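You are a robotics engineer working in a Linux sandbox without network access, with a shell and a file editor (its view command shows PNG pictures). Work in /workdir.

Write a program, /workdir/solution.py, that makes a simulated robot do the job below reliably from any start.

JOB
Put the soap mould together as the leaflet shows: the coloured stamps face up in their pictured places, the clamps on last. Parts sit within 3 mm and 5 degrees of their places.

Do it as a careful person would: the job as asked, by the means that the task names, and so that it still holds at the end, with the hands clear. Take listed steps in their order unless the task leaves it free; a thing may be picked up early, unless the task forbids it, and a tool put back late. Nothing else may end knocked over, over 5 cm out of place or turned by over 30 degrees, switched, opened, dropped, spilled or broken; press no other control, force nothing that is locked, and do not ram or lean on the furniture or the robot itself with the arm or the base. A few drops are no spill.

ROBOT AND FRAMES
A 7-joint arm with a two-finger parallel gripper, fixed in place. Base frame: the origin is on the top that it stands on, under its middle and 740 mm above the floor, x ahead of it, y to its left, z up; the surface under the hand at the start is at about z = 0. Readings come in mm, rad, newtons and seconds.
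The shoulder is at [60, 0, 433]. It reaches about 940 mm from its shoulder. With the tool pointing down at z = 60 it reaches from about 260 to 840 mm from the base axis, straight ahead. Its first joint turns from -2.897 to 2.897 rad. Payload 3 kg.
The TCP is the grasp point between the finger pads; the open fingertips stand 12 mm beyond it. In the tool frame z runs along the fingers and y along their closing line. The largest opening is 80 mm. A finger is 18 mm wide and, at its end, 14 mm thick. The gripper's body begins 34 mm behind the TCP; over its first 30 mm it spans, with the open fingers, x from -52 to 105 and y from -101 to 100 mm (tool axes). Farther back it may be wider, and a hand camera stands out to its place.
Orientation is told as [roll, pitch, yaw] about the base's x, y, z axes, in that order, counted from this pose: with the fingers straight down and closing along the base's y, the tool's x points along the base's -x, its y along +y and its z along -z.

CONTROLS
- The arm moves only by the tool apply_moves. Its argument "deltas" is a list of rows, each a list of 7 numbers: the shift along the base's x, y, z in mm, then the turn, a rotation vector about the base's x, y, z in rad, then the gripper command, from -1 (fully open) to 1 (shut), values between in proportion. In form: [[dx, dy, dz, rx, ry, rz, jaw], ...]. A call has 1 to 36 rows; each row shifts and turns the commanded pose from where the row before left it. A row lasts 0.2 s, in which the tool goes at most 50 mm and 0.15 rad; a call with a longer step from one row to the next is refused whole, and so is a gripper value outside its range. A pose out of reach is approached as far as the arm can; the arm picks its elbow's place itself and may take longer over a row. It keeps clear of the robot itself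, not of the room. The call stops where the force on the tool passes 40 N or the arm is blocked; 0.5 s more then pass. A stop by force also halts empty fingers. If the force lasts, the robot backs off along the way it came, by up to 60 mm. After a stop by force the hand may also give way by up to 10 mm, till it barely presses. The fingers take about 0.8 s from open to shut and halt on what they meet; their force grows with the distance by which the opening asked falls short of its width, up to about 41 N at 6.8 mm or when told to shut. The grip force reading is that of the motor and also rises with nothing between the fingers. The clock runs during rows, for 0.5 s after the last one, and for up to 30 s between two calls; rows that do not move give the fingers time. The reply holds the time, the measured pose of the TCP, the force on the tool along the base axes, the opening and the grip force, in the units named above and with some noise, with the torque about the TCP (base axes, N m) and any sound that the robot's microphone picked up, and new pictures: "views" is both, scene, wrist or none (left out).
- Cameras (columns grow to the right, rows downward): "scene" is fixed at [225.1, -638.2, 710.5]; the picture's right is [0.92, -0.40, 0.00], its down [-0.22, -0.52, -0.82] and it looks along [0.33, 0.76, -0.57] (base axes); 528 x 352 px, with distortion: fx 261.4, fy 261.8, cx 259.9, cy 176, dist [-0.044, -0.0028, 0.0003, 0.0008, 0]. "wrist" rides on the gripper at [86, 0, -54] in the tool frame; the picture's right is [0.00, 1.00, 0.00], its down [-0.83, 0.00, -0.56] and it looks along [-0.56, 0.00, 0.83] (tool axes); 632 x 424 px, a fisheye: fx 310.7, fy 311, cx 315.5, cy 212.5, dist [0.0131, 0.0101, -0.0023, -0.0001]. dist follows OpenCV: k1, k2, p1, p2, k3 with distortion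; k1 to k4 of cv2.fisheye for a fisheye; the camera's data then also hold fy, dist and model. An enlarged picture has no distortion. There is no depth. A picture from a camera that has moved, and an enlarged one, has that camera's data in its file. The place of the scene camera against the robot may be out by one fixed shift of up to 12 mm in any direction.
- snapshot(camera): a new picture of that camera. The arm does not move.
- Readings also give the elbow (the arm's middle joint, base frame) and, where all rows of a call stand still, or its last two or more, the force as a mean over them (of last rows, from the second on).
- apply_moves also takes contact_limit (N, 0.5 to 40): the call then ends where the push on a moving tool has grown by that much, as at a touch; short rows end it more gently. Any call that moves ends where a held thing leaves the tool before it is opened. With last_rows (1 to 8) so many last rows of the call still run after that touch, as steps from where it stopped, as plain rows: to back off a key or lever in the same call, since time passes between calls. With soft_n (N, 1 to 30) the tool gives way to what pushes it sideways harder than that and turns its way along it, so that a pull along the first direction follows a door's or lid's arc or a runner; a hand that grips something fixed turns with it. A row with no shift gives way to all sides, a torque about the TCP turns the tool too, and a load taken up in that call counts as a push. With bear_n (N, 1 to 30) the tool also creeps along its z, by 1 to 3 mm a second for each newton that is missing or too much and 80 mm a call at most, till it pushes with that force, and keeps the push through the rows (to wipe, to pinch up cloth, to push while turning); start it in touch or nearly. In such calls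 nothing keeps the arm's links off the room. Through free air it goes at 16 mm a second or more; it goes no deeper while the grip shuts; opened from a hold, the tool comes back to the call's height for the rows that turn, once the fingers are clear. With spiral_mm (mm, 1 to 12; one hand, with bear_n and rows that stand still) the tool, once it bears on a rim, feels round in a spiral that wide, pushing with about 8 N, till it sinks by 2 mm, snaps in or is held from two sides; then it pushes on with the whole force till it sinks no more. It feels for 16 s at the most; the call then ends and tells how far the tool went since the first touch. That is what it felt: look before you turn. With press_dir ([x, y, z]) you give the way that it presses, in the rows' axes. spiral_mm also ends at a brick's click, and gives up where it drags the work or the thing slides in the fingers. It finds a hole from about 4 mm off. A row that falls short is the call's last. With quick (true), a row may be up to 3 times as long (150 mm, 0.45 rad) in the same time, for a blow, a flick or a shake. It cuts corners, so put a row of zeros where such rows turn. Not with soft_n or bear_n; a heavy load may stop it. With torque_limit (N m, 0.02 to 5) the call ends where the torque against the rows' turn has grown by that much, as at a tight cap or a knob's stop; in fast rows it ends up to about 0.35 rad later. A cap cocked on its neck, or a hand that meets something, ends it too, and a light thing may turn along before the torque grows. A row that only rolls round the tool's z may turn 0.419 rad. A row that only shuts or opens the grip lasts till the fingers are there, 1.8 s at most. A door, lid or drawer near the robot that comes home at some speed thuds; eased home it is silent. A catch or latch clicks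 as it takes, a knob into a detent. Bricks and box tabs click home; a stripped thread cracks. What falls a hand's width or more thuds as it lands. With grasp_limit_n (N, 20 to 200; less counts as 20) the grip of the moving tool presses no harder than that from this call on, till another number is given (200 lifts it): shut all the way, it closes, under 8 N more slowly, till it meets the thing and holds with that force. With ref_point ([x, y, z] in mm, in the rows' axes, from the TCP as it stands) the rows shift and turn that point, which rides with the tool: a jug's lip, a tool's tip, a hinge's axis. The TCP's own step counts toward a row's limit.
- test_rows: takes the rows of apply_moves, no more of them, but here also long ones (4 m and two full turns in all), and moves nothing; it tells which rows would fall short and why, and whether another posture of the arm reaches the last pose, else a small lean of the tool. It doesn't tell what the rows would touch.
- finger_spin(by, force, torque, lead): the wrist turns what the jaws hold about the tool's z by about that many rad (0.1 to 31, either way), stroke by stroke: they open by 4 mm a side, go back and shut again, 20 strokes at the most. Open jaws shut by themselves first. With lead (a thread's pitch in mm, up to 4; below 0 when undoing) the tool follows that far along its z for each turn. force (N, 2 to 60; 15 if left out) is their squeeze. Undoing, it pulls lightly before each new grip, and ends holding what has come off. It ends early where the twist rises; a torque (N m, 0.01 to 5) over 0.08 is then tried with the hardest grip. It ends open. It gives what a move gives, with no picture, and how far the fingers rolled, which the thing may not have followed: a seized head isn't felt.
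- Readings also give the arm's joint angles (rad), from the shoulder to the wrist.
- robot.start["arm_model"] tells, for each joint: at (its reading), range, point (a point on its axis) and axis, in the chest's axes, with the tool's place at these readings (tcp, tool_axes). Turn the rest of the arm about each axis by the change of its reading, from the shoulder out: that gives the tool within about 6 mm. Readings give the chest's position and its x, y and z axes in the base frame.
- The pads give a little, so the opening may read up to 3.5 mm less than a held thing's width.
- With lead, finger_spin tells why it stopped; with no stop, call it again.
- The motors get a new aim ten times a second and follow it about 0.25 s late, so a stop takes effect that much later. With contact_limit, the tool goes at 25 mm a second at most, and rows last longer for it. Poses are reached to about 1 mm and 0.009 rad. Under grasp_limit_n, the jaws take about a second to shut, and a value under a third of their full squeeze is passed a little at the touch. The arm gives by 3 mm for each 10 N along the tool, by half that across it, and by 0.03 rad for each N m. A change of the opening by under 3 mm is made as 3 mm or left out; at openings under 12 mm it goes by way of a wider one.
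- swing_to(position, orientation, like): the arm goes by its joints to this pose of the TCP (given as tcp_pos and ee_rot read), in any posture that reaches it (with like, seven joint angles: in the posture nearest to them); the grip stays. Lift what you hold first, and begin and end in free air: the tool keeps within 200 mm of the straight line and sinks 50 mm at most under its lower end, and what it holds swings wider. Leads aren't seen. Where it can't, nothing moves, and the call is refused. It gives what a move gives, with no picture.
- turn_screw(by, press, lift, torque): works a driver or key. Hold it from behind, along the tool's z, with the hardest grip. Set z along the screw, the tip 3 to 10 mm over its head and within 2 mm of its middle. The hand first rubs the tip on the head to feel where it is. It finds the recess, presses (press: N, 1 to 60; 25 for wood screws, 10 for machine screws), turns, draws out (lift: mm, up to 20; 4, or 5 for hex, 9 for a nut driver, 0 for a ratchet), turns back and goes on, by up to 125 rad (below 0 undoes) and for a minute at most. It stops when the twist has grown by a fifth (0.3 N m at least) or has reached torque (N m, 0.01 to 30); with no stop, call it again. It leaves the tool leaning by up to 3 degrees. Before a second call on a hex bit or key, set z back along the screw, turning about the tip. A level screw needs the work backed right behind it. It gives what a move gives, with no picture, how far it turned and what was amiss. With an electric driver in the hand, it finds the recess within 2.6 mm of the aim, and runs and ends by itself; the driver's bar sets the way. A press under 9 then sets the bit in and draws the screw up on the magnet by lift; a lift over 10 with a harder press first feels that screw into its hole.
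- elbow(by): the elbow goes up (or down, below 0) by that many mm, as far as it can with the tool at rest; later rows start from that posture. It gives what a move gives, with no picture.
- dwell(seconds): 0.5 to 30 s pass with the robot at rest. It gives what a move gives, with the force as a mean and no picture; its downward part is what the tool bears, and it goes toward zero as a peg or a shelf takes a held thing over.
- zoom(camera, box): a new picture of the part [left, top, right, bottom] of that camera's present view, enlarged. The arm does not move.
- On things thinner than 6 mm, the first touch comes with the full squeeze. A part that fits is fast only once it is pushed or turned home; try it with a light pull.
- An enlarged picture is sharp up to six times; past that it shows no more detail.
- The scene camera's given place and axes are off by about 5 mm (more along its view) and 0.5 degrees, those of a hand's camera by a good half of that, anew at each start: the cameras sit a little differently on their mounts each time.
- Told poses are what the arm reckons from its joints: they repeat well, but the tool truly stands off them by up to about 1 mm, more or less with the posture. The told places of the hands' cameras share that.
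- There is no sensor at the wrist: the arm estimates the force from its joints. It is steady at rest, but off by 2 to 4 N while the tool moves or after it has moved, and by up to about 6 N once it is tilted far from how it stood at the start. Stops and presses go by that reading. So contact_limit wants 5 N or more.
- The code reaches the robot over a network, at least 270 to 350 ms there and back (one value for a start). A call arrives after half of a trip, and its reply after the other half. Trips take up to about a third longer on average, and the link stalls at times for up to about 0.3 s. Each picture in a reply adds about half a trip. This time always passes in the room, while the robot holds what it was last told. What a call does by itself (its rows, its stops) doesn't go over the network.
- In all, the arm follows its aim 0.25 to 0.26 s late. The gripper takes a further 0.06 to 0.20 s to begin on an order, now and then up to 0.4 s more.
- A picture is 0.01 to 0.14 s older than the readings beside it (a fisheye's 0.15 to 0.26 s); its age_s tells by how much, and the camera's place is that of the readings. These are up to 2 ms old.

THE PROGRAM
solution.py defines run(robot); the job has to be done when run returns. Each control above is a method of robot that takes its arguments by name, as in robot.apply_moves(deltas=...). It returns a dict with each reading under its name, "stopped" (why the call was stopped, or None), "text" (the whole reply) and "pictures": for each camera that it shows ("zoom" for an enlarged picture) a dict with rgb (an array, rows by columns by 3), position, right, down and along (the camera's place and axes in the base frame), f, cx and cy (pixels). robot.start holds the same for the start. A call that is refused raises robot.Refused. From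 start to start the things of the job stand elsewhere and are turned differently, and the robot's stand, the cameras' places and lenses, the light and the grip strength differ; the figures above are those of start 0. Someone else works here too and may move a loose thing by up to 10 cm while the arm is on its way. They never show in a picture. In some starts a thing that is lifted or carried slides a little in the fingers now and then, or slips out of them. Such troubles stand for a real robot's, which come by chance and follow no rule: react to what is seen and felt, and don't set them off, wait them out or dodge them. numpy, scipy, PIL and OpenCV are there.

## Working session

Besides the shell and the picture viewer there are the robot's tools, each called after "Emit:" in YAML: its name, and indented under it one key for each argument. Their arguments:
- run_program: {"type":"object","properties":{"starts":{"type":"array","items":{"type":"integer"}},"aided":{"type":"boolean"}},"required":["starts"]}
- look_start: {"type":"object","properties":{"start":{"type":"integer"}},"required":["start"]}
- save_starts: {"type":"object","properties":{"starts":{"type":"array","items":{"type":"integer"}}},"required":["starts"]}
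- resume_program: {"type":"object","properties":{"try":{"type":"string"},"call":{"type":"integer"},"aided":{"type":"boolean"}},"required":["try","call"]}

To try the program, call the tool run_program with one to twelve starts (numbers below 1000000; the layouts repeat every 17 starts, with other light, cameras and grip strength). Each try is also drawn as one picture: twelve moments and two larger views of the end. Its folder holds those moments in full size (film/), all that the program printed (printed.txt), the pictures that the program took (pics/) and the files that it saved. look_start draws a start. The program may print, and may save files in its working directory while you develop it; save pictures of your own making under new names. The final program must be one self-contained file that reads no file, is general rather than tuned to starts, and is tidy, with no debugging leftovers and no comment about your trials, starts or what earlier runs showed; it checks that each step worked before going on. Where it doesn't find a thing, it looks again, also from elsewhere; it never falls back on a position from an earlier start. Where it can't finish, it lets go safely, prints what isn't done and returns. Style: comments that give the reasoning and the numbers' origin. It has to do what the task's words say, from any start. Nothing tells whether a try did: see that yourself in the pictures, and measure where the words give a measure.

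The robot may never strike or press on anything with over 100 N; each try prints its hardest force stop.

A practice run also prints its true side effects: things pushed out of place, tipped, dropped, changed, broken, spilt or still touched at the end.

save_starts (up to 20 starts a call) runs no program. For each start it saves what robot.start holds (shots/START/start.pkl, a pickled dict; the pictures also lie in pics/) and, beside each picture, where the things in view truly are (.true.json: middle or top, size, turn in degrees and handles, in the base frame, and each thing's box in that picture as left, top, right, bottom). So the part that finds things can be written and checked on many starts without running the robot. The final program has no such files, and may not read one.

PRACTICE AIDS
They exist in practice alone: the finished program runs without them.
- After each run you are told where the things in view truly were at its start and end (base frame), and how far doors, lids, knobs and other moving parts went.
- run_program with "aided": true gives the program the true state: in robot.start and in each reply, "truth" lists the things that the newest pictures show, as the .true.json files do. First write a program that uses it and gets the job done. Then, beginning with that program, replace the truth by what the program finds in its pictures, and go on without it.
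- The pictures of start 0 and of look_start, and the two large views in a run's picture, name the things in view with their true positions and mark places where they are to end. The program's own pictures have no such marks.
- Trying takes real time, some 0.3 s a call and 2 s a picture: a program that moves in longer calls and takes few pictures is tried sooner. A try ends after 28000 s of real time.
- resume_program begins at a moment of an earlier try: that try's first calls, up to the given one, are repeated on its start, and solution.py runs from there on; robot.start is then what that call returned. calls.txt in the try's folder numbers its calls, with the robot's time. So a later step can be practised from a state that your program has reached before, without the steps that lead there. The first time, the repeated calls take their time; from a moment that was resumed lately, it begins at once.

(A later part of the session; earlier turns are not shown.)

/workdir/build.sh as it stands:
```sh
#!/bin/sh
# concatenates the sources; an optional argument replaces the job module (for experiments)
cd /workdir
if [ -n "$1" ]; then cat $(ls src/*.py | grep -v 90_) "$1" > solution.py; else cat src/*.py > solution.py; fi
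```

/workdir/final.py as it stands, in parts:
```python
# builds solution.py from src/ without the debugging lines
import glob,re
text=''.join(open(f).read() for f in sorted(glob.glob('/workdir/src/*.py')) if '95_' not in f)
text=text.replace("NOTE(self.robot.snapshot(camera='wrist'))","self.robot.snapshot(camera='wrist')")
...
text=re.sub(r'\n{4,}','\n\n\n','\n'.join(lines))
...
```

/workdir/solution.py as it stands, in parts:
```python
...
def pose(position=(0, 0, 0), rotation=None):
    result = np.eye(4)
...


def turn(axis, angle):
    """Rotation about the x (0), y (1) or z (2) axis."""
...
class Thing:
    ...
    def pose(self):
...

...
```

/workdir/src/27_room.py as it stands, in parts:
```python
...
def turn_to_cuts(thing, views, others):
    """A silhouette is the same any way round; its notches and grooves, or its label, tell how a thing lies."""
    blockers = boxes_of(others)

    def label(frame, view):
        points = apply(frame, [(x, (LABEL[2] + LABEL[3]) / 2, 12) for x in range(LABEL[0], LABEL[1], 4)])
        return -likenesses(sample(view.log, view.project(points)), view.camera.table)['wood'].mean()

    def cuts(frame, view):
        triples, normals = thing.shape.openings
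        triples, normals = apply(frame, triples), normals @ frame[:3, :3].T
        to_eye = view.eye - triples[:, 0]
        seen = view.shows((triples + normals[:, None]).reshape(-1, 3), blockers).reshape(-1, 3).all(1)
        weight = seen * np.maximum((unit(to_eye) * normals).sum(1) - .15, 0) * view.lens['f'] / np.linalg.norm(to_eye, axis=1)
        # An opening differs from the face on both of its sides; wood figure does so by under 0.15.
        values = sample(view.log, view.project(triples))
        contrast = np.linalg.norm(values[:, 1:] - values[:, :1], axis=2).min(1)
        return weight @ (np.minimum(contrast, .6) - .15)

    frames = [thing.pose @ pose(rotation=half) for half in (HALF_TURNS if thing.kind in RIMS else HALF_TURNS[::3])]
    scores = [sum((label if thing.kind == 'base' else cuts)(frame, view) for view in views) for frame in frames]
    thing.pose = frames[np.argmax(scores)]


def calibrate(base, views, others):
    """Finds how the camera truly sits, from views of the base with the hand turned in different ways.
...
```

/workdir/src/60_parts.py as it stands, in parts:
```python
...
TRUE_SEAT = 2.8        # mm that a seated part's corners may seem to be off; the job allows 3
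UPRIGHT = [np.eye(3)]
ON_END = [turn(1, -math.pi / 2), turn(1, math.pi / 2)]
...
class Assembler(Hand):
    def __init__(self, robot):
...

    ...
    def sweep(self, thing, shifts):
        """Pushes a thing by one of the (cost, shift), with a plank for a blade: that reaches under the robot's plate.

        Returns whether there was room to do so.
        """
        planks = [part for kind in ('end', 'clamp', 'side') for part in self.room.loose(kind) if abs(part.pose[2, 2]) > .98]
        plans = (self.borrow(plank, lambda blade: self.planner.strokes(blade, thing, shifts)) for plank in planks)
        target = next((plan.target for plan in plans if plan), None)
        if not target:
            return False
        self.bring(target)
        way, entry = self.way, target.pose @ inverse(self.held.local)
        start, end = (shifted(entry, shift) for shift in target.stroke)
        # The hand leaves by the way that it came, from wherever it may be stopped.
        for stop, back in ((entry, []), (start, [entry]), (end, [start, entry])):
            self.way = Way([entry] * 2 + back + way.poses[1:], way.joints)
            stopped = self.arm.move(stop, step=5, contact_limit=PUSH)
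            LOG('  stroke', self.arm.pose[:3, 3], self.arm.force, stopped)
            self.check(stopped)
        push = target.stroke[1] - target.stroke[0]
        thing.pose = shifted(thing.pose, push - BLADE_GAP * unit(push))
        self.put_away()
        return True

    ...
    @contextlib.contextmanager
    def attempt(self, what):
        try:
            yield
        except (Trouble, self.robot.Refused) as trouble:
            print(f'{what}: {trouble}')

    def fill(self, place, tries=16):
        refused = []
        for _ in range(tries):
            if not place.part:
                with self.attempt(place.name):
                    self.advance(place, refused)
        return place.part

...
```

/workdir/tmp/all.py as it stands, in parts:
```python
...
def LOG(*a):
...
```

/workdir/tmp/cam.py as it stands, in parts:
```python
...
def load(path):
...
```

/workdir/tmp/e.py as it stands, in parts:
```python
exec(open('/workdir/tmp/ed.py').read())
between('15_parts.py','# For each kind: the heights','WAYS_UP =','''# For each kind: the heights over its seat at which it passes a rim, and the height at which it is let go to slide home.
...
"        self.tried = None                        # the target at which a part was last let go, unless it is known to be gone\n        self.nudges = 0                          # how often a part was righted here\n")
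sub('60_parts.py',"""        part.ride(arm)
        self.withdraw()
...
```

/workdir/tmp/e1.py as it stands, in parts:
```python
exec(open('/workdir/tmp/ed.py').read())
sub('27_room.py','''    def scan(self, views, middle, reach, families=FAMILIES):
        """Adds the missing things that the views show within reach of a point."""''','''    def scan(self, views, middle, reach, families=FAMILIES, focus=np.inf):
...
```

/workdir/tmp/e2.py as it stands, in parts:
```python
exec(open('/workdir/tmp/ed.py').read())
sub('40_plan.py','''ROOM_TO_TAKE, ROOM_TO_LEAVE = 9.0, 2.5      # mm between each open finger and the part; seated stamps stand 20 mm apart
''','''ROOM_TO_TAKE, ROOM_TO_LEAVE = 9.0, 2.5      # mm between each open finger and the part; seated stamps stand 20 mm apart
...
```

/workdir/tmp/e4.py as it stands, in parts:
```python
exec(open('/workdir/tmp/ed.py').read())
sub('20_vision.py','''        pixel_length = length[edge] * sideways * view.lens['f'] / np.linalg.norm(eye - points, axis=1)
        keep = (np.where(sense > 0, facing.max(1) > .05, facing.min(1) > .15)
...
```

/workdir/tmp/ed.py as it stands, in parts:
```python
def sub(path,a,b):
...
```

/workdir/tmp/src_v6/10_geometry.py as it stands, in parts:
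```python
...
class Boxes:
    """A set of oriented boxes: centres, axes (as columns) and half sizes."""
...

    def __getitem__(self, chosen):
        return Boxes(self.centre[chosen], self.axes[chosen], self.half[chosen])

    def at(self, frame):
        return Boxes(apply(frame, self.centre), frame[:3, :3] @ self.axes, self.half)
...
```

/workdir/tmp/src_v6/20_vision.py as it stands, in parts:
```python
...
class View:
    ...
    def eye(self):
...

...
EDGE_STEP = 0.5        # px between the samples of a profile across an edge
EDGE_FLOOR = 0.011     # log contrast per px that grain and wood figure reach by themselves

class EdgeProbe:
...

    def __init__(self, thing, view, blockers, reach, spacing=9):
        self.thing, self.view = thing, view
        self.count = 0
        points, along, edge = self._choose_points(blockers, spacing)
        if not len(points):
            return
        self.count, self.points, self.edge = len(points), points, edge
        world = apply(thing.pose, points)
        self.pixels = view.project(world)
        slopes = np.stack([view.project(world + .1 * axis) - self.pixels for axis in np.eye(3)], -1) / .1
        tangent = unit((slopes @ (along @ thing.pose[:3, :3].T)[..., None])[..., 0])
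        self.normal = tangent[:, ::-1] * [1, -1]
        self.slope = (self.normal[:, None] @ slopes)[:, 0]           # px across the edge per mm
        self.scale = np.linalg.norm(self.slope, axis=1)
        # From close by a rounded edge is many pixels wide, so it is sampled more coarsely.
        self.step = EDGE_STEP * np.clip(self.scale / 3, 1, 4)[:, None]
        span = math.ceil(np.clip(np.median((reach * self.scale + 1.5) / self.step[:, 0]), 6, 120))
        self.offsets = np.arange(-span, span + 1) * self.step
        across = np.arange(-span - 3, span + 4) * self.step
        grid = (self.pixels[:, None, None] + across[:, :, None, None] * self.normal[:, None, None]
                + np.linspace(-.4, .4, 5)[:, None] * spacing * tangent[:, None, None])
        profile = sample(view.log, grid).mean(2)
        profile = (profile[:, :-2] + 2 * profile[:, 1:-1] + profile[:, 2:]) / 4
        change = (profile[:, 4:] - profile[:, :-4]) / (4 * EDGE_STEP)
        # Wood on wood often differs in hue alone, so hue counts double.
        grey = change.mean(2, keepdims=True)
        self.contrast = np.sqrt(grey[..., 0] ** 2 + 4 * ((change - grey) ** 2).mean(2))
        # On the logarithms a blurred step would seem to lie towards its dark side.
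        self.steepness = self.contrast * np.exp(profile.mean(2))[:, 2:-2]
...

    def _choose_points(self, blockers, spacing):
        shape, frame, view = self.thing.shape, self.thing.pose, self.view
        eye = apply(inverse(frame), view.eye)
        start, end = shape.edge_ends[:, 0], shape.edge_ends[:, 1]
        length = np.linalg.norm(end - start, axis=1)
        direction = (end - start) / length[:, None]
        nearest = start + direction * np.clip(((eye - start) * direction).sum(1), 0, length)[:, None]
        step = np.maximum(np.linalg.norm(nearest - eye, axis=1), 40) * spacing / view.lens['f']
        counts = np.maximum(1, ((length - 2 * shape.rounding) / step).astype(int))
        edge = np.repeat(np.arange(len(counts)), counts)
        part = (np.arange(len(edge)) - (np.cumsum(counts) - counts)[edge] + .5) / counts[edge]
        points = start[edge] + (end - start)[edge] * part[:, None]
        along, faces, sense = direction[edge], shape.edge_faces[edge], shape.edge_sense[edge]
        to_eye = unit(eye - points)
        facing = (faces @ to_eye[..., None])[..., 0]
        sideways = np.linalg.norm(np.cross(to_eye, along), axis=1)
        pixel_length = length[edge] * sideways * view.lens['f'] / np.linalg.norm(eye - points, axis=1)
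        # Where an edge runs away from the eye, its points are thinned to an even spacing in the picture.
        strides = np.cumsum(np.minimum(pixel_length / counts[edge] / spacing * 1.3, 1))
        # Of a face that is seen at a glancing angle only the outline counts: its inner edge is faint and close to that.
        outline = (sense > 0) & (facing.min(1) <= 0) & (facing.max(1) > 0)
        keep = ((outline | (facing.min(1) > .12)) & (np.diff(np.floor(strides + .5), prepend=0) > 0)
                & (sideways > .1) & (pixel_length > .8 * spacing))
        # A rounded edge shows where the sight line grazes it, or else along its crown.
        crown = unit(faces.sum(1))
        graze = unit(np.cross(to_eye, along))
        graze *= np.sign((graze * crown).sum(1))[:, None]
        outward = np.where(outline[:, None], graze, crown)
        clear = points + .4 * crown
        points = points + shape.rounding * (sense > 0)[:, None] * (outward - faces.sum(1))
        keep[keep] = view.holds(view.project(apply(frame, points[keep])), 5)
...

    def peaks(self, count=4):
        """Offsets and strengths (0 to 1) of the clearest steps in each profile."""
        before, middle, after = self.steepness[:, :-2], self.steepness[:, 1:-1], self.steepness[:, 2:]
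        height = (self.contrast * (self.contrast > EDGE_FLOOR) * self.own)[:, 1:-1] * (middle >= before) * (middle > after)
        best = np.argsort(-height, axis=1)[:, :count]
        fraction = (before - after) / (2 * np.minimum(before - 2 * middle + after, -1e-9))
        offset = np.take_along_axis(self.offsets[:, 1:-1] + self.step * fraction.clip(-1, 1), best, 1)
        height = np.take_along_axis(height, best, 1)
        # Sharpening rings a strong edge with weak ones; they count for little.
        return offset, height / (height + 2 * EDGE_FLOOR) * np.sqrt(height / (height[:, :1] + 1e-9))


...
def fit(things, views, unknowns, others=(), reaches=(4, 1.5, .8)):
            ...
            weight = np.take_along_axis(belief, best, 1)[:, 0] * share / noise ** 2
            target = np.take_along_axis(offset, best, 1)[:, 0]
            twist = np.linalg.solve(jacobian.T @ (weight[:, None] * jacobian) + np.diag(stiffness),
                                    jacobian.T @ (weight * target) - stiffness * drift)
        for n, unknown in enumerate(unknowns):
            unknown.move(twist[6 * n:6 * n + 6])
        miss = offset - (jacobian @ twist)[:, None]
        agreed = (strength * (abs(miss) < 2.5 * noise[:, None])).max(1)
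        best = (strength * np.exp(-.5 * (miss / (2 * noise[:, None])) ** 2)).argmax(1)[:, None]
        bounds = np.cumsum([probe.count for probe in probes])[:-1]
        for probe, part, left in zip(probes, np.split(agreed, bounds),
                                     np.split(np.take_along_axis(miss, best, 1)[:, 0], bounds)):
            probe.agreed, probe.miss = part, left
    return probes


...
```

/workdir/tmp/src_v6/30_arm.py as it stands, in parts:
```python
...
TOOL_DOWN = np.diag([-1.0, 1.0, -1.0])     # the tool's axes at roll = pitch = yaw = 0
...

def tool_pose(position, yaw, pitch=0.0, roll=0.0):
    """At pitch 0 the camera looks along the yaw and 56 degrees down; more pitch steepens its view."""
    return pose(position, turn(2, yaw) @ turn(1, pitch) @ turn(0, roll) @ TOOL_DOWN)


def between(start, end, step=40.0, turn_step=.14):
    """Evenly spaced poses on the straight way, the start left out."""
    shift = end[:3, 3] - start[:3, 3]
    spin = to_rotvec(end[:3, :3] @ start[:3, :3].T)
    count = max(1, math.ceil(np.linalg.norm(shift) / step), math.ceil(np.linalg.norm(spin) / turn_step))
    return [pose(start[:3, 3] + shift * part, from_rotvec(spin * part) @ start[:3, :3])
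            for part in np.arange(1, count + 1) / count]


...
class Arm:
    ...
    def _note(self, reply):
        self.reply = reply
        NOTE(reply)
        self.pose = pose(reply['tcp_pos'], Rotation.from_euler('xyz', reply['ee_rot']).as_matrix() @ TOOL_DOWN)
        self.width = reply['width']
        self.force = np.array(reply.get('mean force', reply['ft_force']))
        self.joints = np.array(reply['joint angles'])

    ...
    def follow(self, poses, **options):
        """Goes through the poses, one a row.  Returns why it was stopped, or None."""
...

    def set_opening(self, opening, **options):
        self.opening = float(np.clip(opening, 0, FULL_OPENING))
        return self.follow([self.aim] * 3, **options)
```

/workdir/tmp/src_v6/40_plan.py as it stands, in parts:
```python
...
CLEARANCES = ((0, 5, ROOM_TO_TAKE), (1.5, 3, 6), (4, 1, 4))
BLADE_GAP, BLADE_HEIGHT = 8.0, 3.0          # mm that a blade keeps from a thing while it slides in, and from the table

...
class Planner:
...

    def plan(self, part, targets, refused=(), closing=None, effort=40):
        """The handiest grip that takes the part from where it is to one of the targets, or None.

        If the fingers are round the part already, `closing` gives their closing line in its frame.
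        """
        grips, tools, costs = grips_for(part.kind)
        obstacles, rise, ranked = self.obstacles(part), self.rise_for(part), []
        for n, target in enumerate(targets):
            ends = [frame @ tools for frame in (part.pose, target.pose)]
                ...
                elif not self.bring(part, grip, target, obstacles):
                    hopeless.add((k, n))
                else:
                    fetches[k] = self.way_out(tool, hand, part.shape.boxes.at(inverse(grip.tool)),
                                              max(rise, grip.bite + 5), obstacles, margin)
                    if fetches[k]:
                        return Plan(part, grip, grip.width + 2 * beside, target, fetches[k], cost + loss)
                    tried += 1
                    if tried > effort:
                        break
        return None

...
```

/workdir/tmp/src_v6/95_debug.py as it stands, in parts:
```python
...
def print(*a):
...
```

```bash
cd /workdir && python3 - <<'E'
exec(open('tmp/ed.py').read())
sub('27_room.py', """    thing.pose = frames[np.argmax(scores)]
""", """    thing.pose = frames[np.argmax(scores)]
    if thing.kind == 'end' and thing.pose[2, 2] < 0:         # its two edges are alike, so the upper one counts as its top
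        thing.pose = thing.pose @ pose(rotation=turn(1, math.pi))
""")
E
cat src/95_debug.py; python3 final.py; cat > tmp/unused.py <<'E'
import ast,re,collections
src=open('/workdir/solution.py').read()
t=ast.parse(src)
loads=collections.Counter(); attrl=collections.Counter(); attrs=collections.Counter()
for n in ast.walk(t):
    if isinstance(n,ast.Name) and isinstance(n.ctx,ast.Load): loads[n.id]+=1
    if isinstance(n,ast.Attribute): (attrl if isinstance(n.ctx,ast.Load) else attrs)[n.attr]+=1
for a in attrs:
    if not attrl[a] and f"'{a}'" not in src: print('attr never read',a)
for n in ast.walk(t):
    if isinstance(n,(ast.FunctionDef,ast.ClassDef)):
        if not loads[n.name] and not attrl[n.name]: print('unused def',n.name)
    if isinstance(n,ast.FunctionDef):
        l={m.id for m in ast.walk(n) if isinstance(m,ast.Name) and isinstance(m.ctx,ast.Load)}
        s={m.id for m in ast.walk(n) if isinstance(m,ast.Name) and isinstance(m.ctx,ast.Store)}|{a.arg for a in n.args.args}
        for x in s-l-{'_','self'}: print('unused local',n.name,x)
for n in t.body:
    if isinstance(n,ast.Assign):
        for m in ast.walk(n):
            if isinstance(m,ast.Name) and isinstance(m.ctx,ast.Store) and not loads[m.id]: print('unused const',m.id)
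# defaults never overridden
calls=collections.defaultdict(list)
for n in ast.walk(t):
    if isinstance(n,ast.Call):
        name=n.func.attr if isinstance(n.func,ast.Attribute) else getattr(n.func,'id',None)
        calls[name].append(n)
for c in ast.walk(t):
  for n in getattr(c,'body',[]) if isinstance(c,(ast.Module,ast.ClassDef,ast.FunctionDef)) else []:
    if isinstance(n,ast.FunctionDef) and (n.args.defaults or n.args.kwarg):
        args=[a.arg for a in n.args.args if a.arg!='self']
        name=c.name if n.name=='__init__' else n.name
        for k,a in enumerate(args):
            if k>=len(args)-len(n.args.defaults):
                if not any(len(x.args)>k or any(isinstance(y,ast.Starred) for y in x.args) or any(kw.arg==a for kw in x.keywords) for x in calls[name]): print('default never overridden',name,a)
        if n.args.kwarg and not any(any(kw.arg not in args for kw in x.keywords) for x in calls[name]): print('kwargs unused',name)
print(max(len(l) for l in src.split('\n')), sum(len(l)>130 for l in src.split('\n')), len(src.split('\n')))
E
python3 tmp/unused.py; python3 - <<'E'
import pickle,glob,collections
c=collections.Counter()
for f in glob.glob('/workdir/shots/*/start.pkl'):
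    s=pickle.load(open(f,'rb')); c[s['pictures']['wrist'].get('model')]+=1
print(c)
E
```

```text
np.set_printoptions(precision=1,suppress=True,linewidth=170)
_L=[]; VERBOSE=0
def LOG(*a):
    _L.append(' '.join(str(x) for x in a)); open('log.txt','a').write(_L[-1]+'\n')
_print=print
def print(*a):
    LOG('!!',*a); _print(str(' '.join(map(str,a)))[:110])
def TW(a,b): return twist_between(a,b)*[1,1,1,57.3,57.3,57.3]
_N=[0]
def SAVE(view,probes,k=1.5):
    im=cv2.resize(view.rgb,None,fx=k,fy=k,interpolation=cv2.INTER_CUBIC)
    for p in probes:
        if p.view is view:
            for q,a in zip(view.project(apply(p.thing.pose,p.points)),p.agreed):
                cv2.circle(im,tuple(int(round(((x+.5)*k-.5)*8)) for x in q),8,(0,255,0) if a>.25 else (255,0,0),-1,cv2.LINE_AA,3)
    _N[0]+=1; cv2.imwrite(f'm{_N[0]}.jpg',im[...,::-1]); _L and open('log.txt','a').write(f'[m{_N[0]}]')
import pickle
_D=[0]
def DUMP(tag,a,*views):
    T=a.room.things; _D[0]+=1
    pickle.dump(dict(tag=tag,things=[(t.kind,t.colour,t.pose,None if t.carrier is None else 'base' if t.carrier is a.base else 'arm') for t in T],
        places=[T.index(p.part) if p.part in T else -1 for p in a.places],offset=a.camera.offset,table=a.camera.table,pose=a.arm.pose,aim=a.arm.aim,way=a.way and vars(a.way),width=a.arm.width,
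        joints=a.arm.joints,grip=a.grip and dict(vars(a.grip)),outline=a.room.outline,walls=vars(a.room.walls),start={k:v for k,v in a.robot.start.items() if k!='pictures'},mount=a.planner.mount,
        views=[({**v.lens,'rgb':cv2.imencode('.png',v.rgb)[1]},vars(v.screen)) for v in views]),open(f'd{_D[0]}.pkl','wb'))
    open('log.txt','a').write(f'[d{_D[0]}]')
_T=[None]
def NOTE(r):
    if r.get('truth') and r.get('pictures'): _T[0]=r['truth']
    if 'thud' in r.get('text','') or r.get('sound'): LOG('  SOUND',r.get('sound'),r['t'])
    if r.get('stopped') and 'as much as was asked' not in r['stopped']: LOG('  STOP',r['stopped'][:90],np.array(r['tcp_pos']))
    return r
def TRUE(a,part):
    c=[t for t in _T[0] or [] if part.name.split()[0] in t['name'].replace('mould ','').replace('dark ','') or part.kind in t['name'] and not part.colour]
    if c:
        t=min(c,key=lambda t:np.linalg.norm(t['centre']-part.pose[:3,3])); d=(t['centre']-part.pose[:3,3])@part.pose[:3,:3]
        LOG('    true-est',d,f"tilt {t.get('tilt',0)} est {np.degrees(np.arccos(min(1,abs(part.pose[2,2])))):.1f}")
attr never read force
attr never read miss
unused def __add__
unused def __len__
unused def __getitem__
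unused const _
default never overridden tool_pose roll
default never overridden between turn_step
default never overridden EdgeProbe spacing
default never overridden peaks count
kwargs unused set_opening
default never overridden plan effort
default never overridden fill tries
142 9 2373
Counter({'fisheye': 17})
```

```bash
cd /workdir && grep -n "\.force\|\.miss\|__getitem__\|set_opening(.*=" src/*.py | cut -c1-150; grep -n "boxes\[\|Boxes.*\]\[\|hull\[\|obstacles\[\|body\[" src/*.py | head; python3 - <<'E'
exec(open('tmp/ed.py').read())
sub('30_arm.py','def tool_pose(position, yaw, pitch=0.0, roll=0.0):','def tool_pose(position, yaw, pitch):')
sub('30_arm.py','turn(1, pitch) @ turn(0, roll) @ TOOL_DOWN','turn(1, pitch) @ TOOL_DOWN')
sub('30_arm.py',"""def between(start, end, step=40.0, turn_step=.14):
    \"\"\"Evenly spaced poses on the straight way, the start left out.\"\"\"""","""def between(start, end, step):
    \"\"\"Evenly spaced poses on the straight way, the start left out.  A row of the robot's may turn by 0.15 rad.\"\"\"""")
sub('30_arm.py','np.linalg.norm(spin) / turn_step','np.linalg.norm(spin) / .14')
sub('30_arm.py',"""        self.force = np.array(reply.get('mean force', reply['ft_force']))
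""","")
sub('30_arm.py','def set_opening(self, opening, **options):','def set_opening(self, opening):')
sub('30_arm.py','return self.follow([self.aim] * 3, **options)','self.follow([self.aim] * 3)')
sub('10_geometry.py',"""    def __getitem__(self, chosen):
        return Boxes(self.centre[chosen], self.axes[chosen], self.half[chosen])

""","")
sub('20_vision.py',"""        best = (strength * np.exp(-.5 * (miss / (2 * noise[:, None])) ** 2)).argmax(1)[:, None]
        bounds = np.cumsum([probe.count for probe in probes])[:-1]
        for probe, part, left in zip(probes, np.split(agreed, bounds),
                                     np.split(np.take_along_axis(miss, best, 1)[:, 0], bounds)):
            probe.agreed, probe.miss = part, left
""","""        for probe, part in zip(probes, np.split(agreed, np.cumsum([probe.count for probe in probes])[:-1])):
            probe.agreed = part
""")
sub('20_vision.py',"""EDGE_FLOOR = 0.011 ""","""EDGE_SPACING = 9       # px between the profiles along an edge
EDGE_FLOOR = 0.011 """)
s=open('src/20_vision.py').read()
s=s.replace('def __init__(self, thing, view, blockers, reach, spacing=9):','def __init__(self, thing, view, blockers, reach):')
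s=s.replace('self._choose_points(blockers, spacing)','self._choose_points(blockers)').replace('def _choose_points(self, blockers, spacing):','def _choose_points(self, blockers):')
s=s.replace('[:, None] * spacing * tangent','[:, None] * EDGE_SPACING * tangent').replace('40) * spacing /','40) * EDGE_SPACING /').replace('counts[edge] / spacing *','counts[edge] / EDGE_SPACING *').replace('> .8 * spacing','> .8 * EDGE_SPACING')
s=s.replace('def peaks(self, count=4):\n        """Offsets and strengths (0 to 1) of the clearest','def peaks(self):\n        """Offsets and strengths (0 to 1) of the four clearest').replace('axis=1)[:, :count]','axis=1)[:, :4]')
s=s.replace("        self.count = 0\n        points, along, edge = self._choose_points(blockers)\n        if not len(points):\n            return\n        self.count, self.points, self.edge = len(points), points, edge\n",
"        points, along, edge = self._choose_points(blockers)\n        self.count, self.points, self.edge = len(points), points, edge\n        self.agreed = None                       # for each point, how clearly a fit has found its edge\n        if not self.count:\n            return\n")
open('src/20_vision.py','w').write(s)
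sub('40_plan.py','closing=None, effort=40):','closing=None):')
sub('40_plan.py','if tried > effort:','if tried > EFFORT:')
sub('40_plan.py','BLADE_GAP, BLADE_HEIGHT = 8.0',"EFFORT = 40                    # so many grips without a way out are tried before the hand makes do with less room\nBLADE_GAP, BLADE_HEIGHT = 8.0")
sub('60_parts.py',"""    def fill(self, place, tries=16):
        refused = []
        for _ in range(tries):""","""    def fill(self, place):
        refused = []
        for _ in range(ATTEMPTS):""")
sub('60_parts.py',"UPRIGHT = [np.eye(3)]","ATTEMPTS = 16          # at one place; a part that lies badly needs up to four, and every slip one more\nUPRIGHT = [np.eye(3)]")
sub('60_parts.py',"""    def attempt(self, what):
        try:
            yield
        except (Trouble, self.robot.Refused) as trouble:
""","""    def attempt(self, what):
        \"\"\"Reports a step that fails, so that it can be tried again.  A picture that shows nothing of use leaves a fit without data.\"\"\"
        try:
            yield
        except (Trouble, self.robot.Refused, ValueError, IndexError) as trouble:
            LOG(__import__('traceback').format_exc()) if isinstance(trouble, (ValueError, IndexError)) and not isinstance(trouble, self.robot.Refused) else 0
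""")
s=open('src/60_parts.py').read()
s=s.replace("self.arm.force","self.arm.reply['ft_force']").replace(" arm.force"," arm.reply['ft_force']")
open('src/60_parts.py','w').write(s)
E
grep -n "between(" src/*.py | grep -v "twist_between" | cut -c1-170; grep -n "spacing" src/*.py | cut -c1-120; grep -n "\.force" src/*.py; python3 final.py && python3 tmp/unused.py
```

```text
src/10_geometry.py:85:    def __getitem__(self, chosen):
src/20_vision.py:286:            probe.agreed, probe.miss = part, left
src/30_arm.py:105:        self.force = np.array(reply.get('mean force', reply['ft_force']))
src/60_parts.py:154:            LOG('  stroke', self.arm.pose[:3, 3], self.arm.force, stopped)
src/60_parts.py:357:            LOG(f'  try {sway, along, across} above {above:.1f}/{height:.1f} beside {beside:.1f}', TW(target.pose, part.pose), arm
src/30_arm.py:15:def between(start, end, step):
src/30_arm.py:128:        return self.follow([row for a, b in zip((self.aim,) + targets, targets) for row in between(a, b, step)], **options)
src/40_plan.py:122:            steps = [p for a, b in zip(poses, poses[1:]) for p in between(a, b, 20)]
src/40_plan.py:142:        steps = [step for a, b in zip([tool] + stops, stops) for step in between(a, b, 25)]
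src/40_plan.py:217:                                         for step in [entry] + between(entry, start, 60) + between(start, end, 15)):
src/50_work.py:85:                steps = [step for a, b in zip([arm.aim] + path, path) for step in between(a, b, 20)]
src/20_vision.py:188:        # Where an edge runs away from the eye, its points are thinned to an even spacing in the pi
unused def __add__
unused def __len__
unused const _
142 10 2370
```

```bash
cd /workdir && ./build.sh && python3 -c "import solution" && rm -f log.txt; cp -r src tmp/src_v7
```

```text
(no output)
```

Emit:
run_program:
  starts: [146,147,148,149,150,151,152,153,156,161]
  aided: false

```text
start 146: the program ran to its end; ended at 1086 s after 521 calls; force stops 0; side effects: none; picture: runs/044_start146/film.png
truly, at the start (base frame, mm): pink soap stamp middle [320.0, -188.0, 6.0], turned -108.0 degrees; orange soap stamp middle [198.0, -108.0, 6.0], turned -82.0 degrees; yellow soap stamp middle [500.0, -347.0, 6.0], turned 164.0 degrees; green soap stamp middle [110.0, -261.0, 6.0], turned -54.0 degrees; purple soap stamp middle [440.0, 223.0, 6.0], turned 76.0 degrees; blue soap stamp middle [213.0, -222.0, 6.0], turned -86.0 degrees; dark mould clamp middle [123.0, 445.0, 14.0], turned -87.0 degrees; dark mould clamp middle [509.0, 267.0, 14.0], turned 95.0 degrees; long divider middle [353.0, 441.0, 29.0], turned -84.0 degrees; mould side middle [401.0, 446.0, 33.0], turned -84.0 degrees; mould side middle [448.0, 452.0, 33.0], turned 96.0 degrees; short divider middle [406.0, -182.0, 29.0], turned -90.0 degrees; short divider middle [448.0, -182.0, 29.0], turned -90.0 degrees; mould end middle [314.0, -399.0, 23.0], turned 143.0 degrees; mould end middle [472.0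, 18.0, 23.0], turned -62.0 degrees; soap mould base middle [285.0, 100.0, 12.0], turned -90.0 degrees
truly, at the end (base frame, mm): pink soap stamp middle [326.0, 156.0, 26.0], turned 90.0 degrees; orange soap stamp middle [326.0, 100.0, 26.0], turned 90.0 degrees; yellow soap stamp middle [326.0, 44.0, 26.0], turned -90.0 degrees; green soap stamp middle [250.0, 156.0, 26.0], turned -90.0 degrees; purple soap stamp middle [250.0, 100.0, 26.0], turned -90.0 degrees; blue soap stamp middle [250.0, 44.0, 26.0], turned -90.0 degrees; dark mould clamp middle [288.0, 209.0, 62.0], turned 0.0 degrees; dark mould clamp middle [288.0, -9.0, 62.0], turned -180.0 degrees; long divider middle [287.0, 100.0, 47.0], turned -90.0 degrees; mould side middle [208.0, 100.0, 43.0], turned -90.0 degrees; mould side middle [368.0, 100.0, 43.0], turned 90.0 degrees; short divider middle [287.0, 72.0, 47.0], turned -180.0 degrees; short divider middle [287.0, 128.0, 47.0], turned 0.0 degrees; mould end middle [287.0, 12.0, 47.0], turned 0.0 degrees; mould end middle [287.0, 188.0, 47.0], turned 180.0 degrees; soap mould base middle [285.0, 100.0, 12.0], turned -90.0 degrees
The mould is together.

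start 147: the program ran to its end; ended at 1138 s after 557 calls; force stops 0; side effects: none; picture: runs/044_start147/film.png
truly, at the start (base frame, mm): pink soap stamp middle [485.0, 54.0, 6.0], turned 113.0 degrees; orange soap stamp middle [295.0, -251.0, 6.0], turned 169.0 degrees; yellow soap stamp middle [631.0, -50.0, 6.0], turned 84.0 degrees; green soap stamp middle [219.0, -191.0, 6.0], turned -73.0 degrees; purple soap stamp middle [267.0, -24.0, 6.0], turned -57.0 degrees; blue soap stamp middle [454.0, -224.0, 6.0], turned -138.0 degrees; dark mould clamp middle [184.0, 524.0, 14.0], turned 64.0 degrees; dark mould clamp middle [351.0, 526.0, 20.0], turned -77.0 degrees; long divider middle [398.0, 537.0, 29.0], turned -77.0 degrees; mould side middle [444.0, 548.0, 33.0], turned -77.0 degrees; mould side middle [491.0, 559.0, 33.0], turned 103.0 degrees; short divider middle [412.0, -92.0, 29.0], turned -89.0 degrees; short divider middle [454.0, -91.0, 29.0], turned -89.0 degrees; mould end middle [496.0, -91.0, 29.0], turned -89.0 degrees; mould end middle [538.0, -90.0, 29.0], turned -89.0 degrees; leaflet middle [645.0, 239.0, 133.0], turned -90.0 degrees
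truly, at the end (base frame, mm): pink soap stamp middle [326.0, 256.0, 26.0], turned 90.0 degrees; orange soap stamp middle [326.0, 200.0, 26.0], turned 90.0 degrees; yellow soap stamp middle [326.0, 144.0, 26.0], turned -90.0 degrees; green soap stamp middle [250.0, 256.0, 26.0], turned -90.0 degrees; purple soap stamp middle [250.0, 200.0, 26.0], turned -90.0 degrees; blue soap stamp middle [250.0, 144.0, 26.0], turned -90.0 degrees; dark mould clamp middle [288.0, 309.0, 62.0], turned -180.0 degrees; dark mould clamp middle [287.0, 91.0, 62.0], turned 0.0 degrees; long divider middle [287.0, 200.0, 47.0], turned -90.0 degrees; mould side middle [208.0, 200.0, 43.0], turned -90.0 degrees; mould side middle [368.0, 200.0, 43.0], turned 90.0 degrees; short divider middle [287.0, 172.0, 47.0], turned -180.0 degrees; short divider middle [287.0, 228.0, 47.0], turned 0.0 degrees; mould end middle [287.0, 112.0, 47.0], turned 0.0 degrees; mould end middle [287.0, 288.0, 47.0], turned 180.0 degrees; soap mould base middle [284.0, 200.0, 12.0], turned -90.0 degrees
The mould is together.

start 148: the program ran to its end; ended at 1062 s after 529 calls; force stops 0; side effects: none; picture: runs/044_start148/film.png
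truly, at the start (base frame, mm): pink soap stamp middle [324.0, -33.0, 6.0], turned 42.0 degrees; orange soap stamp middle [168.0, -215.0, 6.0], turned -57.0 degrees; yellow soap stamp middle [433.0, -421.0, 6.0], turned 117.0 degrees; green soap stamp middle [310.0, -368.0, 6.0], turned 12.0 degrees; purple soap stamp middle [571.0, -81.0, 6.0], turned -63.0 degrees; blue soap stamp middle [228.0, 49.0, 6.0], turned -135.0 degrees; dark mould clamp middle [747.0, 401.0, 20.0], turned 43.0 degrees; dark mould clamp middle [739.0, 329.0, 20.0], turned -138.0 degrees; long divider middle [772.0, 293.0, 29.0], turned -138.0 degrees; mould side middle [804.0, 258.0, 33.0], turned -138.0 degrees; mould side middle [836.0, 222.0, 33.0], turned 42.0 degrees; short divider middle [376.0, -184.0, 29.0], turned -147.0 degrees; short divider middle [398.0, -219.0, 29.0], turned -147.0 degrees; mould end middle [421.0, -254.0, 29.0], turned -147.0 degrees; mould end middle [444.0, -290.0, 29.0], turned -147.0 degrees; soap mould base middle [484.0, 82.0, 12.0], turned -135.0 degrees
truly, at the end (base frame, mm): pink soap stamp middle [553.0, 93.0, 26.0], turned 45.0 degrees; orange soap stamp middle [513.0, 53.0, 26.0], turned -135.0 degrees; yellow soap stamp middle [473.0, 13.0, 26.0], turned -135.0 degrees; green soap stamp middle [499.0, 146.0, 26.0], turned -135.0 degrees; purple soap stamp middle [459.0, 106.0, 26.0], turned -135.0 degrees; blue soap stamp middle [420.0, 67.0, 26.0], turned -135.0 degrees; dark mould clamp middle [563.0, 156.0, 62.0], turned 135.0 degrees; dark mould clamp middle [408.0, 2.0, 62.0], turned -45.0 degrees; long divider middle [486.0, 79.0, 47.0], turned -135.0 degrees; mould side middle [429.0, 136.0, 43.0], turned -135.0 degrees; mould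 side middle [543.0, 23.0, 43.0], turned 45.0 degrees; short divider middle [466.0, 60.0, 47.0], turned 135.0 degrees; short divider middle [506.0, 100.0, 47.0], turned 135.0 degrees; mould end middle [548.0, 142.0, 47.0], turned 135.0 degrees; mould end middle [424.0, 17.0, 47.0], turned -45.0 degrees; soap mould base middle [484.0, 82.0, 12.0], turned -135.0 degrees
The mould is together.

start 149: the program ran to its end; ended at 1243 s after 612 calls; force stops 0; side effects: none; picture: runs/044_start149/film.png
truly, at the start (base frame, mm): pink soap stamp middle [261.0, -51.0, 6.0], turned 9.0 degrees; orange soap stamp middle [358.0, -139.0, 6.0], turned -129.0 degrees; yellow soap stamp middle [495.0, -344.0, 6.0], turned 38.0 degrees; green soap stamp middle [97.0, -300.0, 6.0], turned 79.0 degrees; purple soap stamp middle [388.0, -334.0, 6.0], turned -55.0 degrees; blue soap stamp middle [113.0, -197.0, 6.0], turned 14.0 degrees; dark mould clamp middle [696.0, 100.0, 14.0], turned -65.0 degrees; dark mould clamp middle [750.0, -337.0, 14.0], turned -170.0 degrees; long divider middle [903.0, -147.0, 29.0], turned 165.0 degrees; mould side middle [890.0, -194.0, 33.0], turned 165.0 degrees; mould side middle [877.0, -240.0, 33.0], turned -15.0 degrees; short divider middle [252.0, -243.0, 29.0], turned 178.0 degrees; short divider middle [250.0, -285.0, 29.0], turned 178.0 degrees; mould end middle [249.0, -327.0, 29.0], turned 178.0 degrees; mould end middle [208.0, -494.0, 23.0], turned -137.0 degrees; leaflet middle [553.0, -498.0, 133.0], turned -178.0 degrees
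truly, at the end (base frame, mm): pink soap stamp middle [606.0, -176.0, 26.0], turned 180.0 degrees; orange soap stamp middle [550.0, -177.0, 26.0], turned 0.0 degrees; yellow soap stamp middle [494.0, -176.0, 26.0], turned 180.0 degrees; green soap stamp middle [606.0, -100.0, 26.0], turned 180.0 degrees; purple soap stamp middle [550.0, -100.0, 26.0], turned 180.0 degrees; blue soap stamp middle [494.0, -100.0, 26.0], turned 0.0 degrees; dark mould clamp middle [659.0, -138.0, 62.0], turned 90.0 degrees; dark mould clamp middle [441.0, -138.0, 62.0], turned 90.0 degrees; long divider middle [550.0, -138.0, 47.0], turned 180.0 degrees; mould side middle [550.0, -58.0, 43.0], turned 180.0 degrees; mould side middle [550.0, -218.0, 43.0], turned 0.0 degrees; short divider middle [523.0, -138.0, 47.0], turned -90.0 degrees; short divider middle [578.0, -138.0, 47.0], turned 90.0 degrees; mould end middle [462.0, -138.0, 47.0], turned -90.0 degrees; mould end middle [638.0, -138.0, 47.0], turned 90.0 degrees; soap mould base middle [550.0, -135.0, 12.0], turned 180.0 degrees
long divider: the long divider is not where it was
The mould is together.

start 150: the program ran to its end; ended at 1229 s after 584 calls; force stops 0; side effects: none; picture: runs/044_start150/film.png
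truly, at the start (base frame, mm): pink soap stamp middle [332.0, -37.0, 6.0], turned -177.0 degrees; orange soap stamp middle [264.0, 11.0, 6.0], turned -103.0 degrees; yellow soap stamp middle [396.0, -196.0, 6.0], turned -150.0 degrees; green soap stamp middle [289.0, -171.0, 6.0], turned -104.0 degrees; purple soap stamp middle [461.0, 111.0, 6.0], turned 79.0 degrees; blue soap stamp middle [450.0, 289.0, 6.0], turned -87.0 degrees; dark mould clamp middle [87.0, 396.0, 14.0], turned 63.0 degrees; dark mould clamp middle [290.0, 572.0, 20.0], turned -101.0 degrees; long divider middle [374.0, 502.0, 29.0], turned -101.0 degrees; mould side middle [421.0, 493.0, 33.0], turned -101.0 degrees; mould side middle [468.0, 483.0, 33.0], turned 79.0 degrees; short divider middle [410.0, -60.0, 29.0], turned -94.0 degrees; short divider middle [452.0, -63.0, 29.0], turned -94.0 degrees; mould end middle [494.0, -66.0, 29.0], turned -94.0 degrees; mould end middle [614.0, -174.0, 23.0], turned -169.0 degrees; leaflet middle [643.0, 291.0, 133.0], turned -95.0 degrees
truly, at the end (base frame, mm): pink soap stamp middle [326.0, 256.0, 26.0], turned -90.0 degrees; orange soap stamp middle [326.0, 200.0, 26.0], turned 90.0 degrees; yellow soap stamp middle [326.0, 144.0, 26.0], turned -90.0 degrees; green soap stamp middle [250.0, 256.0, 26.0], turned -90.0 degrees; purple soap stamp middle [250.0, 200.0, 26.0], turned -90.0 degrees; blue soap stamp middle [250.0, 144.0, 26.0], turned 90.0 degrees; dark mould clamp middle [287.0, 91.0, 62.0], turned -180.0 degrees; dark mould clamp middle [288.0, 309.0, 62.0], turned 0.0 degrees; long divider middle [287.0, 200.0, 47.0], turned -90.0 degrees; mould side middle [208.0, 200.0, 43.0], turned -90.0 degrees; mould side middle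 [368.0, 200.0, 43.0], turned 90.0 degrees; short divider middle [288.0, 172.0, 47.0], turned -180.0 degrees; short divider middle [287.0, 228.0, 47.0], turned 0.0 degrees; mould end middle [288.0, 112.0, 47.0], turned 0.0 degrees; mould end middle [287.0, 288.0, 47.0], turned 180.0 degrees; soap mould base middle [284.0, 200.0, 12.0], turned -90.0 degrees
blue stamp: the blue stamp is not under the hand
blue stamp: the blue stamp is not where it was
The mould is together.

start 151: the program ran to its end; ended at 1186 s after 564 calls; force stops 0; side effects: none; picture: runs/044_start151/film.png
truly, at the start (base frame, mm): pink soap stamp middle [487.0, -234.0, 6.0], turned -176.0 degrees; orange soap stamp middle [183.0, -43.0, 6.0], turned -120.0 degrees; yellow soap stamp middle [217.0, -142.0, 6.0], turned -91.0 degrees; green soap stamp middle [152.0, -221.0, 6.0], turned -122.0 degrees; purple soap stamp middle [345.0, -215.0, 6.0], turned 161.0 degrees; blue soap stamp middle [318.0, -77.0, 6.0], turned -68.0 degrees; dark mould clamp middle [168.0, 394.0, 14.0], turned -165.0 degrees; dark mould clamp middle [496.0, 537.0, 14.0], turned 101.0 degrees; long divider middle [313.0, 552.0, 29.0], turned -105.0 degrees; mould side middle [360.0, 540.0, 33.0], turned -105.0 degrees; mould side middle [406.0, 528.0, 33.0], turned 75.0 degrees; short divider middle [411.0, -61.0, 29.0], turned -92.0 degrees; short divider middle [453.0, -63.0, 29.0], turned -92.0 degrees; mould end middle [438.0, 176.0, 23.0], turned -84.0 degrees; mould end middle [506.0, 135.0, 23.0], turned -97.0 degrees; slotted rest middle [474.0, -64.0, 10.0], turned -92.0 degrees
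truly, at the end (base frame, mm): pink soap stamp middle [326.0, 256.0, 26.0], turned 90.0 degrees; orange soap stamp middle [326.0, 200.0, 26.0], turned -90.0 degrees; yellow soap stamp middle [326.0, 144.0, 26.0], turned -90.0 degrees; green soap stamp middle [250.0, 256.0, 26.0], turned -90.0 degrees; purple soap stamp middle [250.0, 200.0, 26.0], turned -90.0 degrees; blue soap stamp middle [250.0, 144.0, 26.0], turned -90.0 degrees; dark mould clamp middle [288.0, 309.0, 62.0], turned 0.0 degrees; dark mould clamp middle [288.0, 91.0, 62.0], turned -180.0 degrees; long divider middle [287.0, 200.0, 47.0], turned -90.0 degrees; mould side middle [208.0, 200.0, 43.0], turned -90.0 degrees; mould side middle [368.0, 200.0, 43.0], turned 90.0 degrees; short divider middle [288.0, 228.0, 47.0], turned 0.0 degrees; short divider middle [288.0, 172.0, 47.0], turned -180.0 degrees; mould end middle [288.0, 288.0, 47.0], turned 180.0 degrees; mould end middle [288.0, 112.0, 47.0], turned 0.0 degrees; soap mould base middle [284.0, 200.0, 12.0], turned -90.0 degrees
orange stamp: the orange stamp is not under the hand
orange stamp: the orange stamp is not where it was
blue stamp: the blue stamp slipped out
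The mould is together.

start 152: the program ran to its end; ended at 1132 s after 540 calls; force stops 0; side effects: none; picture: runs/044_start152/film.png
truly, at the start (base frame, mm): pink soap stamp middle [256.0, -15.0, 6.0], turned -97.0 degrees; orange soap stamp middle [165.0, 66.0, 6.0], turned -80.0 degrees; yellow soap stamp middle [455.0, 178.0, 6.0], turned 114.0 degrees; green soap stamp middle [260.0, -182.0, 6.0], turned -95.0 degrees; purple soap stamp middle [474.0, 305.0, 6.0], turned -161.0 degrees; blue soap stamp middle [326.0, 42.0, 6.0], turned -96.0 degrees; dark mould clamp middle [268.0, 614.0, 20.0], turned -81.0 degrees; dark mould clamp middle [315.0, 622.0, 20.0], turned -81.0 degrees; long divider middle [362.0, 629.0, 29.0], turned -81.0 degrees; mould side middle [410.0, 637.0, 33.0], turned -81.0 degrees; mould side middle [457.0, 645.0, 33.0], turned 99.0 degrees; short divider middle [400.0, 15.0, 29.0], turned -90.0 degrees; short divider middle [442.0, 15.0, 29.0], turned -90.0 degrees; mould end middle [484.0, 15.0, 29.0], turned -90.0 degrees; mould end middle [645.0, 13.0, 23.0], turned 50.0 degrees; slotted rest middle [463.0, 15.0, 10.0], turned -90.0 degrees
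truly, at the end (base frame, mm): pink soap stamp middle [326.0, 356.0, 26.0], turned -90.0 degrees; orange soap stamp middle [326.0, 300.0, 26.0], turned -90.0 degrees; yellow soap stamp middle [326.0, 244.0, 26.0], turned -90.0 degrees; green soap stamp middle [250.0, 356.0, 26.0], turned -90.0 degrees; purple soap stamp middle [250.0, 300.0, 26.0], turned -90.0 degrees; blue soap stamp middle [250.0, 244.0, 26.0], turned -90.0 degrees; dark mould clamp middle [288.0, 409.0, 62.0], turned 0.0 degrees; dark mould clamp middle [287.0, 191.0, 62.0], turned 0.0 degrees; long divider middle [288.0, 300.0, 47.0], turned -90.0 degrees; mould side middle [208.0, 300.0, 43.0], turned -90.0 degrees; mould side middle [368.0, 300.0, 43.0], turned 90.0 degrees; short divider middle [288.0, 272.0, 47.0], turned 0.0 degrees; short divider middle [288.0, 328.0, 47.0], turned 0.0 degrees; mould end middle [288.0, 212.0, 47.0], turned 0.0 degrees; mould end middle [288.0, 388.0, 47.0], turned 180.0 degrees; soap mould base middle [285.0, 300.0, 12.0], turned -90.0 degrees
orange stamp: the orange stamp has slid too far in the fingers
long divider: the long divider is not where it was
The mould is together.

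start 153: the program ran to its end; ended at 1685 s after 850 calls; force stops 0; side effects: none; picture: runs/044_start153/film.png
truly, at the start (base frame, mm): pink soap stamp middle [484.0, 113.0, 6.0], turned 141.0 degrees; orange soap stamp middle [264.0, 9.0, 6.0], turned 97.0 degrees; yellow soap stamp middle [331.0, -27.0, 6.0], turned -4.0 degrees; green soap stamp middle [196.0, -200.0, 6.0], turned -67.0 degrees; purple soap stamp middle [671.0, -72.0, 6.0], turned 134.0 degrees; blue soap stamp middle [378.0, -266.0, 6.0], turned -57.0 degrees; dark mould clamp middle [183.0, 459.0, 14.0], turned 78.0 degrees; dark mould clamp middle [525.0, 484.0, 14.0], turned 86.0 degrees; long divider middle [372.0, 534.0, 29.0], turned -82.0 degrees; mould side middle [419.0, 540.0, 33.0], turned -82.0 degrees; mould side middle [467.0, 547.0, 33.0], turned 98.0 degrees; short divider middle [395.0, -93.0, 29.0], turned -101.0 degrees; short divider middle [437.0, -100.0, 29.0], turned -101.0 degrees; mould end middle [478.0, -108.0, 29.0], turned -101.0 degrees; mould end middle [519.0, -116.0, 29.0], turned -101.0 degrees; leaflet middle [653.0, 230.0, 133.0], turned -90.0 degrees
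truly, at the end (base frame, mm): pink soap stamp middle [326.0, 256.0, 26.0], turned 90.0 degrees; orange soap stamp middle [326.0, 200.0, 26.0], turned 90.0 degrees; yellow soap stamp middle [326.0, 144.0, 26.0], turned -90.0 degrees; green soap stamp middle [250.0, 256.0, 26.0], turned -90.0 degrees; purple soap stamp middle [250.0, 200.0, 26.0], turned -90.0 degrees; blue soap stamp middle [250.0, 144.0, 26.0], turned -90.0 degrees; dark mould clamp middle [288.0, 309.0, 62.0], turned 0.0 degrees; dark mould clamp middle [287.0, 91.0, 62.0], turned -180.0 degrees; long divider middle [288.0, 200.0, 47.0], turned -90.0 degrees; mould side middle [208.0, 200.0, 43.0], turned -90.0 degrees; mould side middle [368.0, 200.0, 43.0], turned 90.0 degrees; short divider middle [288.0, 228.0, 47.0], turned 0.0 degrees; short divider middle [288.0, 172.0, 47.0], turned 180.0 degrees; mould end middle [287.0, 112.0, 47.0], turned 0.0 degrees; mould end middle [288.0, 288.0, 47.0], turned 180.0 degrees; soap mould base middle [284.0, 200.0, 12.0], turned -90.0 degrees
orange stamp: the orange stamp is not under the hand
orange stamp: the orange stamp is not where it was
orange stamp: the end cannot be brought there in this grip
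orange stamp: no clear way
orange stamp: no clear way
orange stamp: the end cannot be brought there in this grip
orange stamp: no clear way
orange stamp: the end cannot be brought there in this grip
orange stamp: no clear way
The mould is together.

start 156: the program ran to its end; ended at 1565 s after 738 calls; force stops 0; side effects: none; picture: runs/044_start156/film.png
truly, at the start (base frame, mm): pink soap stamp middle [257.0, -184.0, 6.0], turned -4.0 degrees; orange soap stamp middle [175.0, 43.0, 6.0], turned 176.0 degrees; yellow soap stamp middle [177.0, -99.0, 6.0], turned 85.0 degrees; green soap stamp middle [371.0, -175.0, 6.0], turned -42.0 degrees; purple soap stamp middle [581.0, 15.0, 6.0], turned 99.0 degrees; blue soap stamp middle [270.0, -64.0, 6.0], turned -78.0 degrees; dark mould clamp middle [-6.0, 369.0, 14.0], turned -1.0 degrees; dark mould clamp middle [248.0, 567.0, 20.0], turned -90.0 degrees; long divider middle [296.0, 567.0, 29.0], turned -90.0 degrees; mould side middle [344.0, 566.0, 33.0], turned -90.0 degrees; mould side middle [392.0, 566.0, 33.0], turned 90.0 degrees; short divider middle [350.0, -35.0, 29.0], turned -90.0 degrees; short divider middle [392.0, -35.0, 29.0], turned -90.0 degrees; mould end middle [454.0, 236.0, 23.0], turned -69.0 degrees; mould end middle [549.0, -125.0, 6.0], turned -2.0 degrees; soap mould base middle [235.0, 250.0, 12.0], turned -90.0 degrees
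truly, at the end (base frame, mm): pink soap stamp middle [314.0, 305.0, 26.0], turned 89.0 degrees; orange soap stamp middle [313.0, 249.0, 26.0], turned 89.0 degrees; yellow soap stamp middle [312.0, 193.0, 26.0], turned -91.0 degrees; green soap stamp middle [237.0, 306.0, 26.0], turned -90.0 degrees; purple soap stamp middle [237.0, 249.0, 26.0], turned -90.0 degrees; blue soap stamp middle [236.0, 193.0, 26.0], turned -90.0 degrees; dark mould clamp middle [276.0, 358.0, 62.0], turned 0.0 degrees; dark mould clamp middle [273.0, 140.0, 62.0], turned 0.0 degrees; long divider middle [274.0, 249.0, 47.0], turned -91.0 degrees; mould side middle [195.0, 250.0, 43.0], turned -91.0 degrees; mould side middle [355.0, 249.0, 43.0], turned 89.0 degrees; short divider middle [274.0, 221.0, 47.0], turned -1.0 degrees; short divider middle [275.0, 277.0, 47.0], turned -1.0 degrees; mould end middle [275.0, 337.0, 47.0], turned 179.0 degrees; mould end middle [273.0, 161.0, 47.0], turned -1.0 degrees; soap mould base middle [271.0, 249.0, 12.0], turned -91.0 degrees
making room: the end has slid too far in the fingers
purple stamp: the purple stamp slipped out
end: the end is not where it was
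The mould is together.

start 161: the program ran to its end; ended at 1073 s after 526 calls; force stops 0; side effects: none; picture: runs/044_start161/film.png
truly, at the start (base frame, mm): pink soap stamp middle [176.0, -506.0, 6.0], turned 72.0 degrees; orange soap stamp middle [437.0, -212.0, 6.0], turned -55.0 degrees; yellow soap stamp middle [135.0, -216.0, 6.0], turned -146.0 degrees; green soap stamp middle [23.0, -290.0, 6.0], turned 88.0 degrees; purple soap stamp middle [379.0, -300.0, 6.0], turned -19.0 degrees; blue soap stamp middle [246.0, -236.0, 6.0], turned 40.0 degrees; dark mould clamp middle [507.0, 327.0, 14.0], turned 9.0 degrees; dark mould clamp middle [623.0, 189.0, 19.0], turned 57.0 degrees; long divider middle [631.0, 113.0, 29.0], turned -122.0 degrees; mould side middle [671.0, 87.0, 33.0], turned -122.0 degrees; mould side middle [712.0, 61.0, 33.0], turned 58.0 degrees; short divider middle [223.0, -343.0, 29.0], turned -135.0 degrees; short divider middle [253.0, -373.0, 29.0], turned -135.0 degrees; mould end middle [410.0, -529.0, 23.0], turned -111.0 degrees; mould end middle [312.0, -432.0, 29.0], turned -135.0 degrees; slotted rest middle [631.0, 113.0, 10.0], turned -122.0 degrees
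truly, at the end (base frame, mm): pink soap stamp middle [411.0, -49.0, 26.0], turned 45.0 degrees; orange soap stamp middle [372.0, -89.0, 26.0], turned -135.0 degrees; yellow soap stamp middle [333.0, -128.0, 26.0], turned -135.0 degrees; green soap stamp middle [358.0, 4.0, 26.0], turned -135.0 degrees; purple soap stamp middle [318.0, -35.0, 26.0], turned -135.0 degrees; blue soap stamp middle [278.0, -75.0, 26.0], turned 45.0 degrees; dark mould clamp middle [422.0, 15.0, 62.0], turned -45.0 degrees; dark mould clamp middle [267.0, -139.0, 62.0], turned 135.0 degrees; long divider middle [345.0, -62.0, 47.0], turned -135.0 degrees; mould side middle [288.0, -6.0, 43.0], turned -135.0 degrees; mould side middle [401.0, -119.0, 43.0], turned 45.0 degrees; short divider middle [364.0, -42.0, 47.0], turned 135.0 degrees; short divider middle [325.0, -82.0, 47.0], turned 135.0 degrees; mould end middle [283.0, -124.0, 47.0], turned -45.0 degrees; mould end middle [407.0, 1.0, 47.0], turned 135.0 degrees; soap mould base middle [343.0, -60.0, 12.0], turned -135.0 degrees
The mould is together.
```

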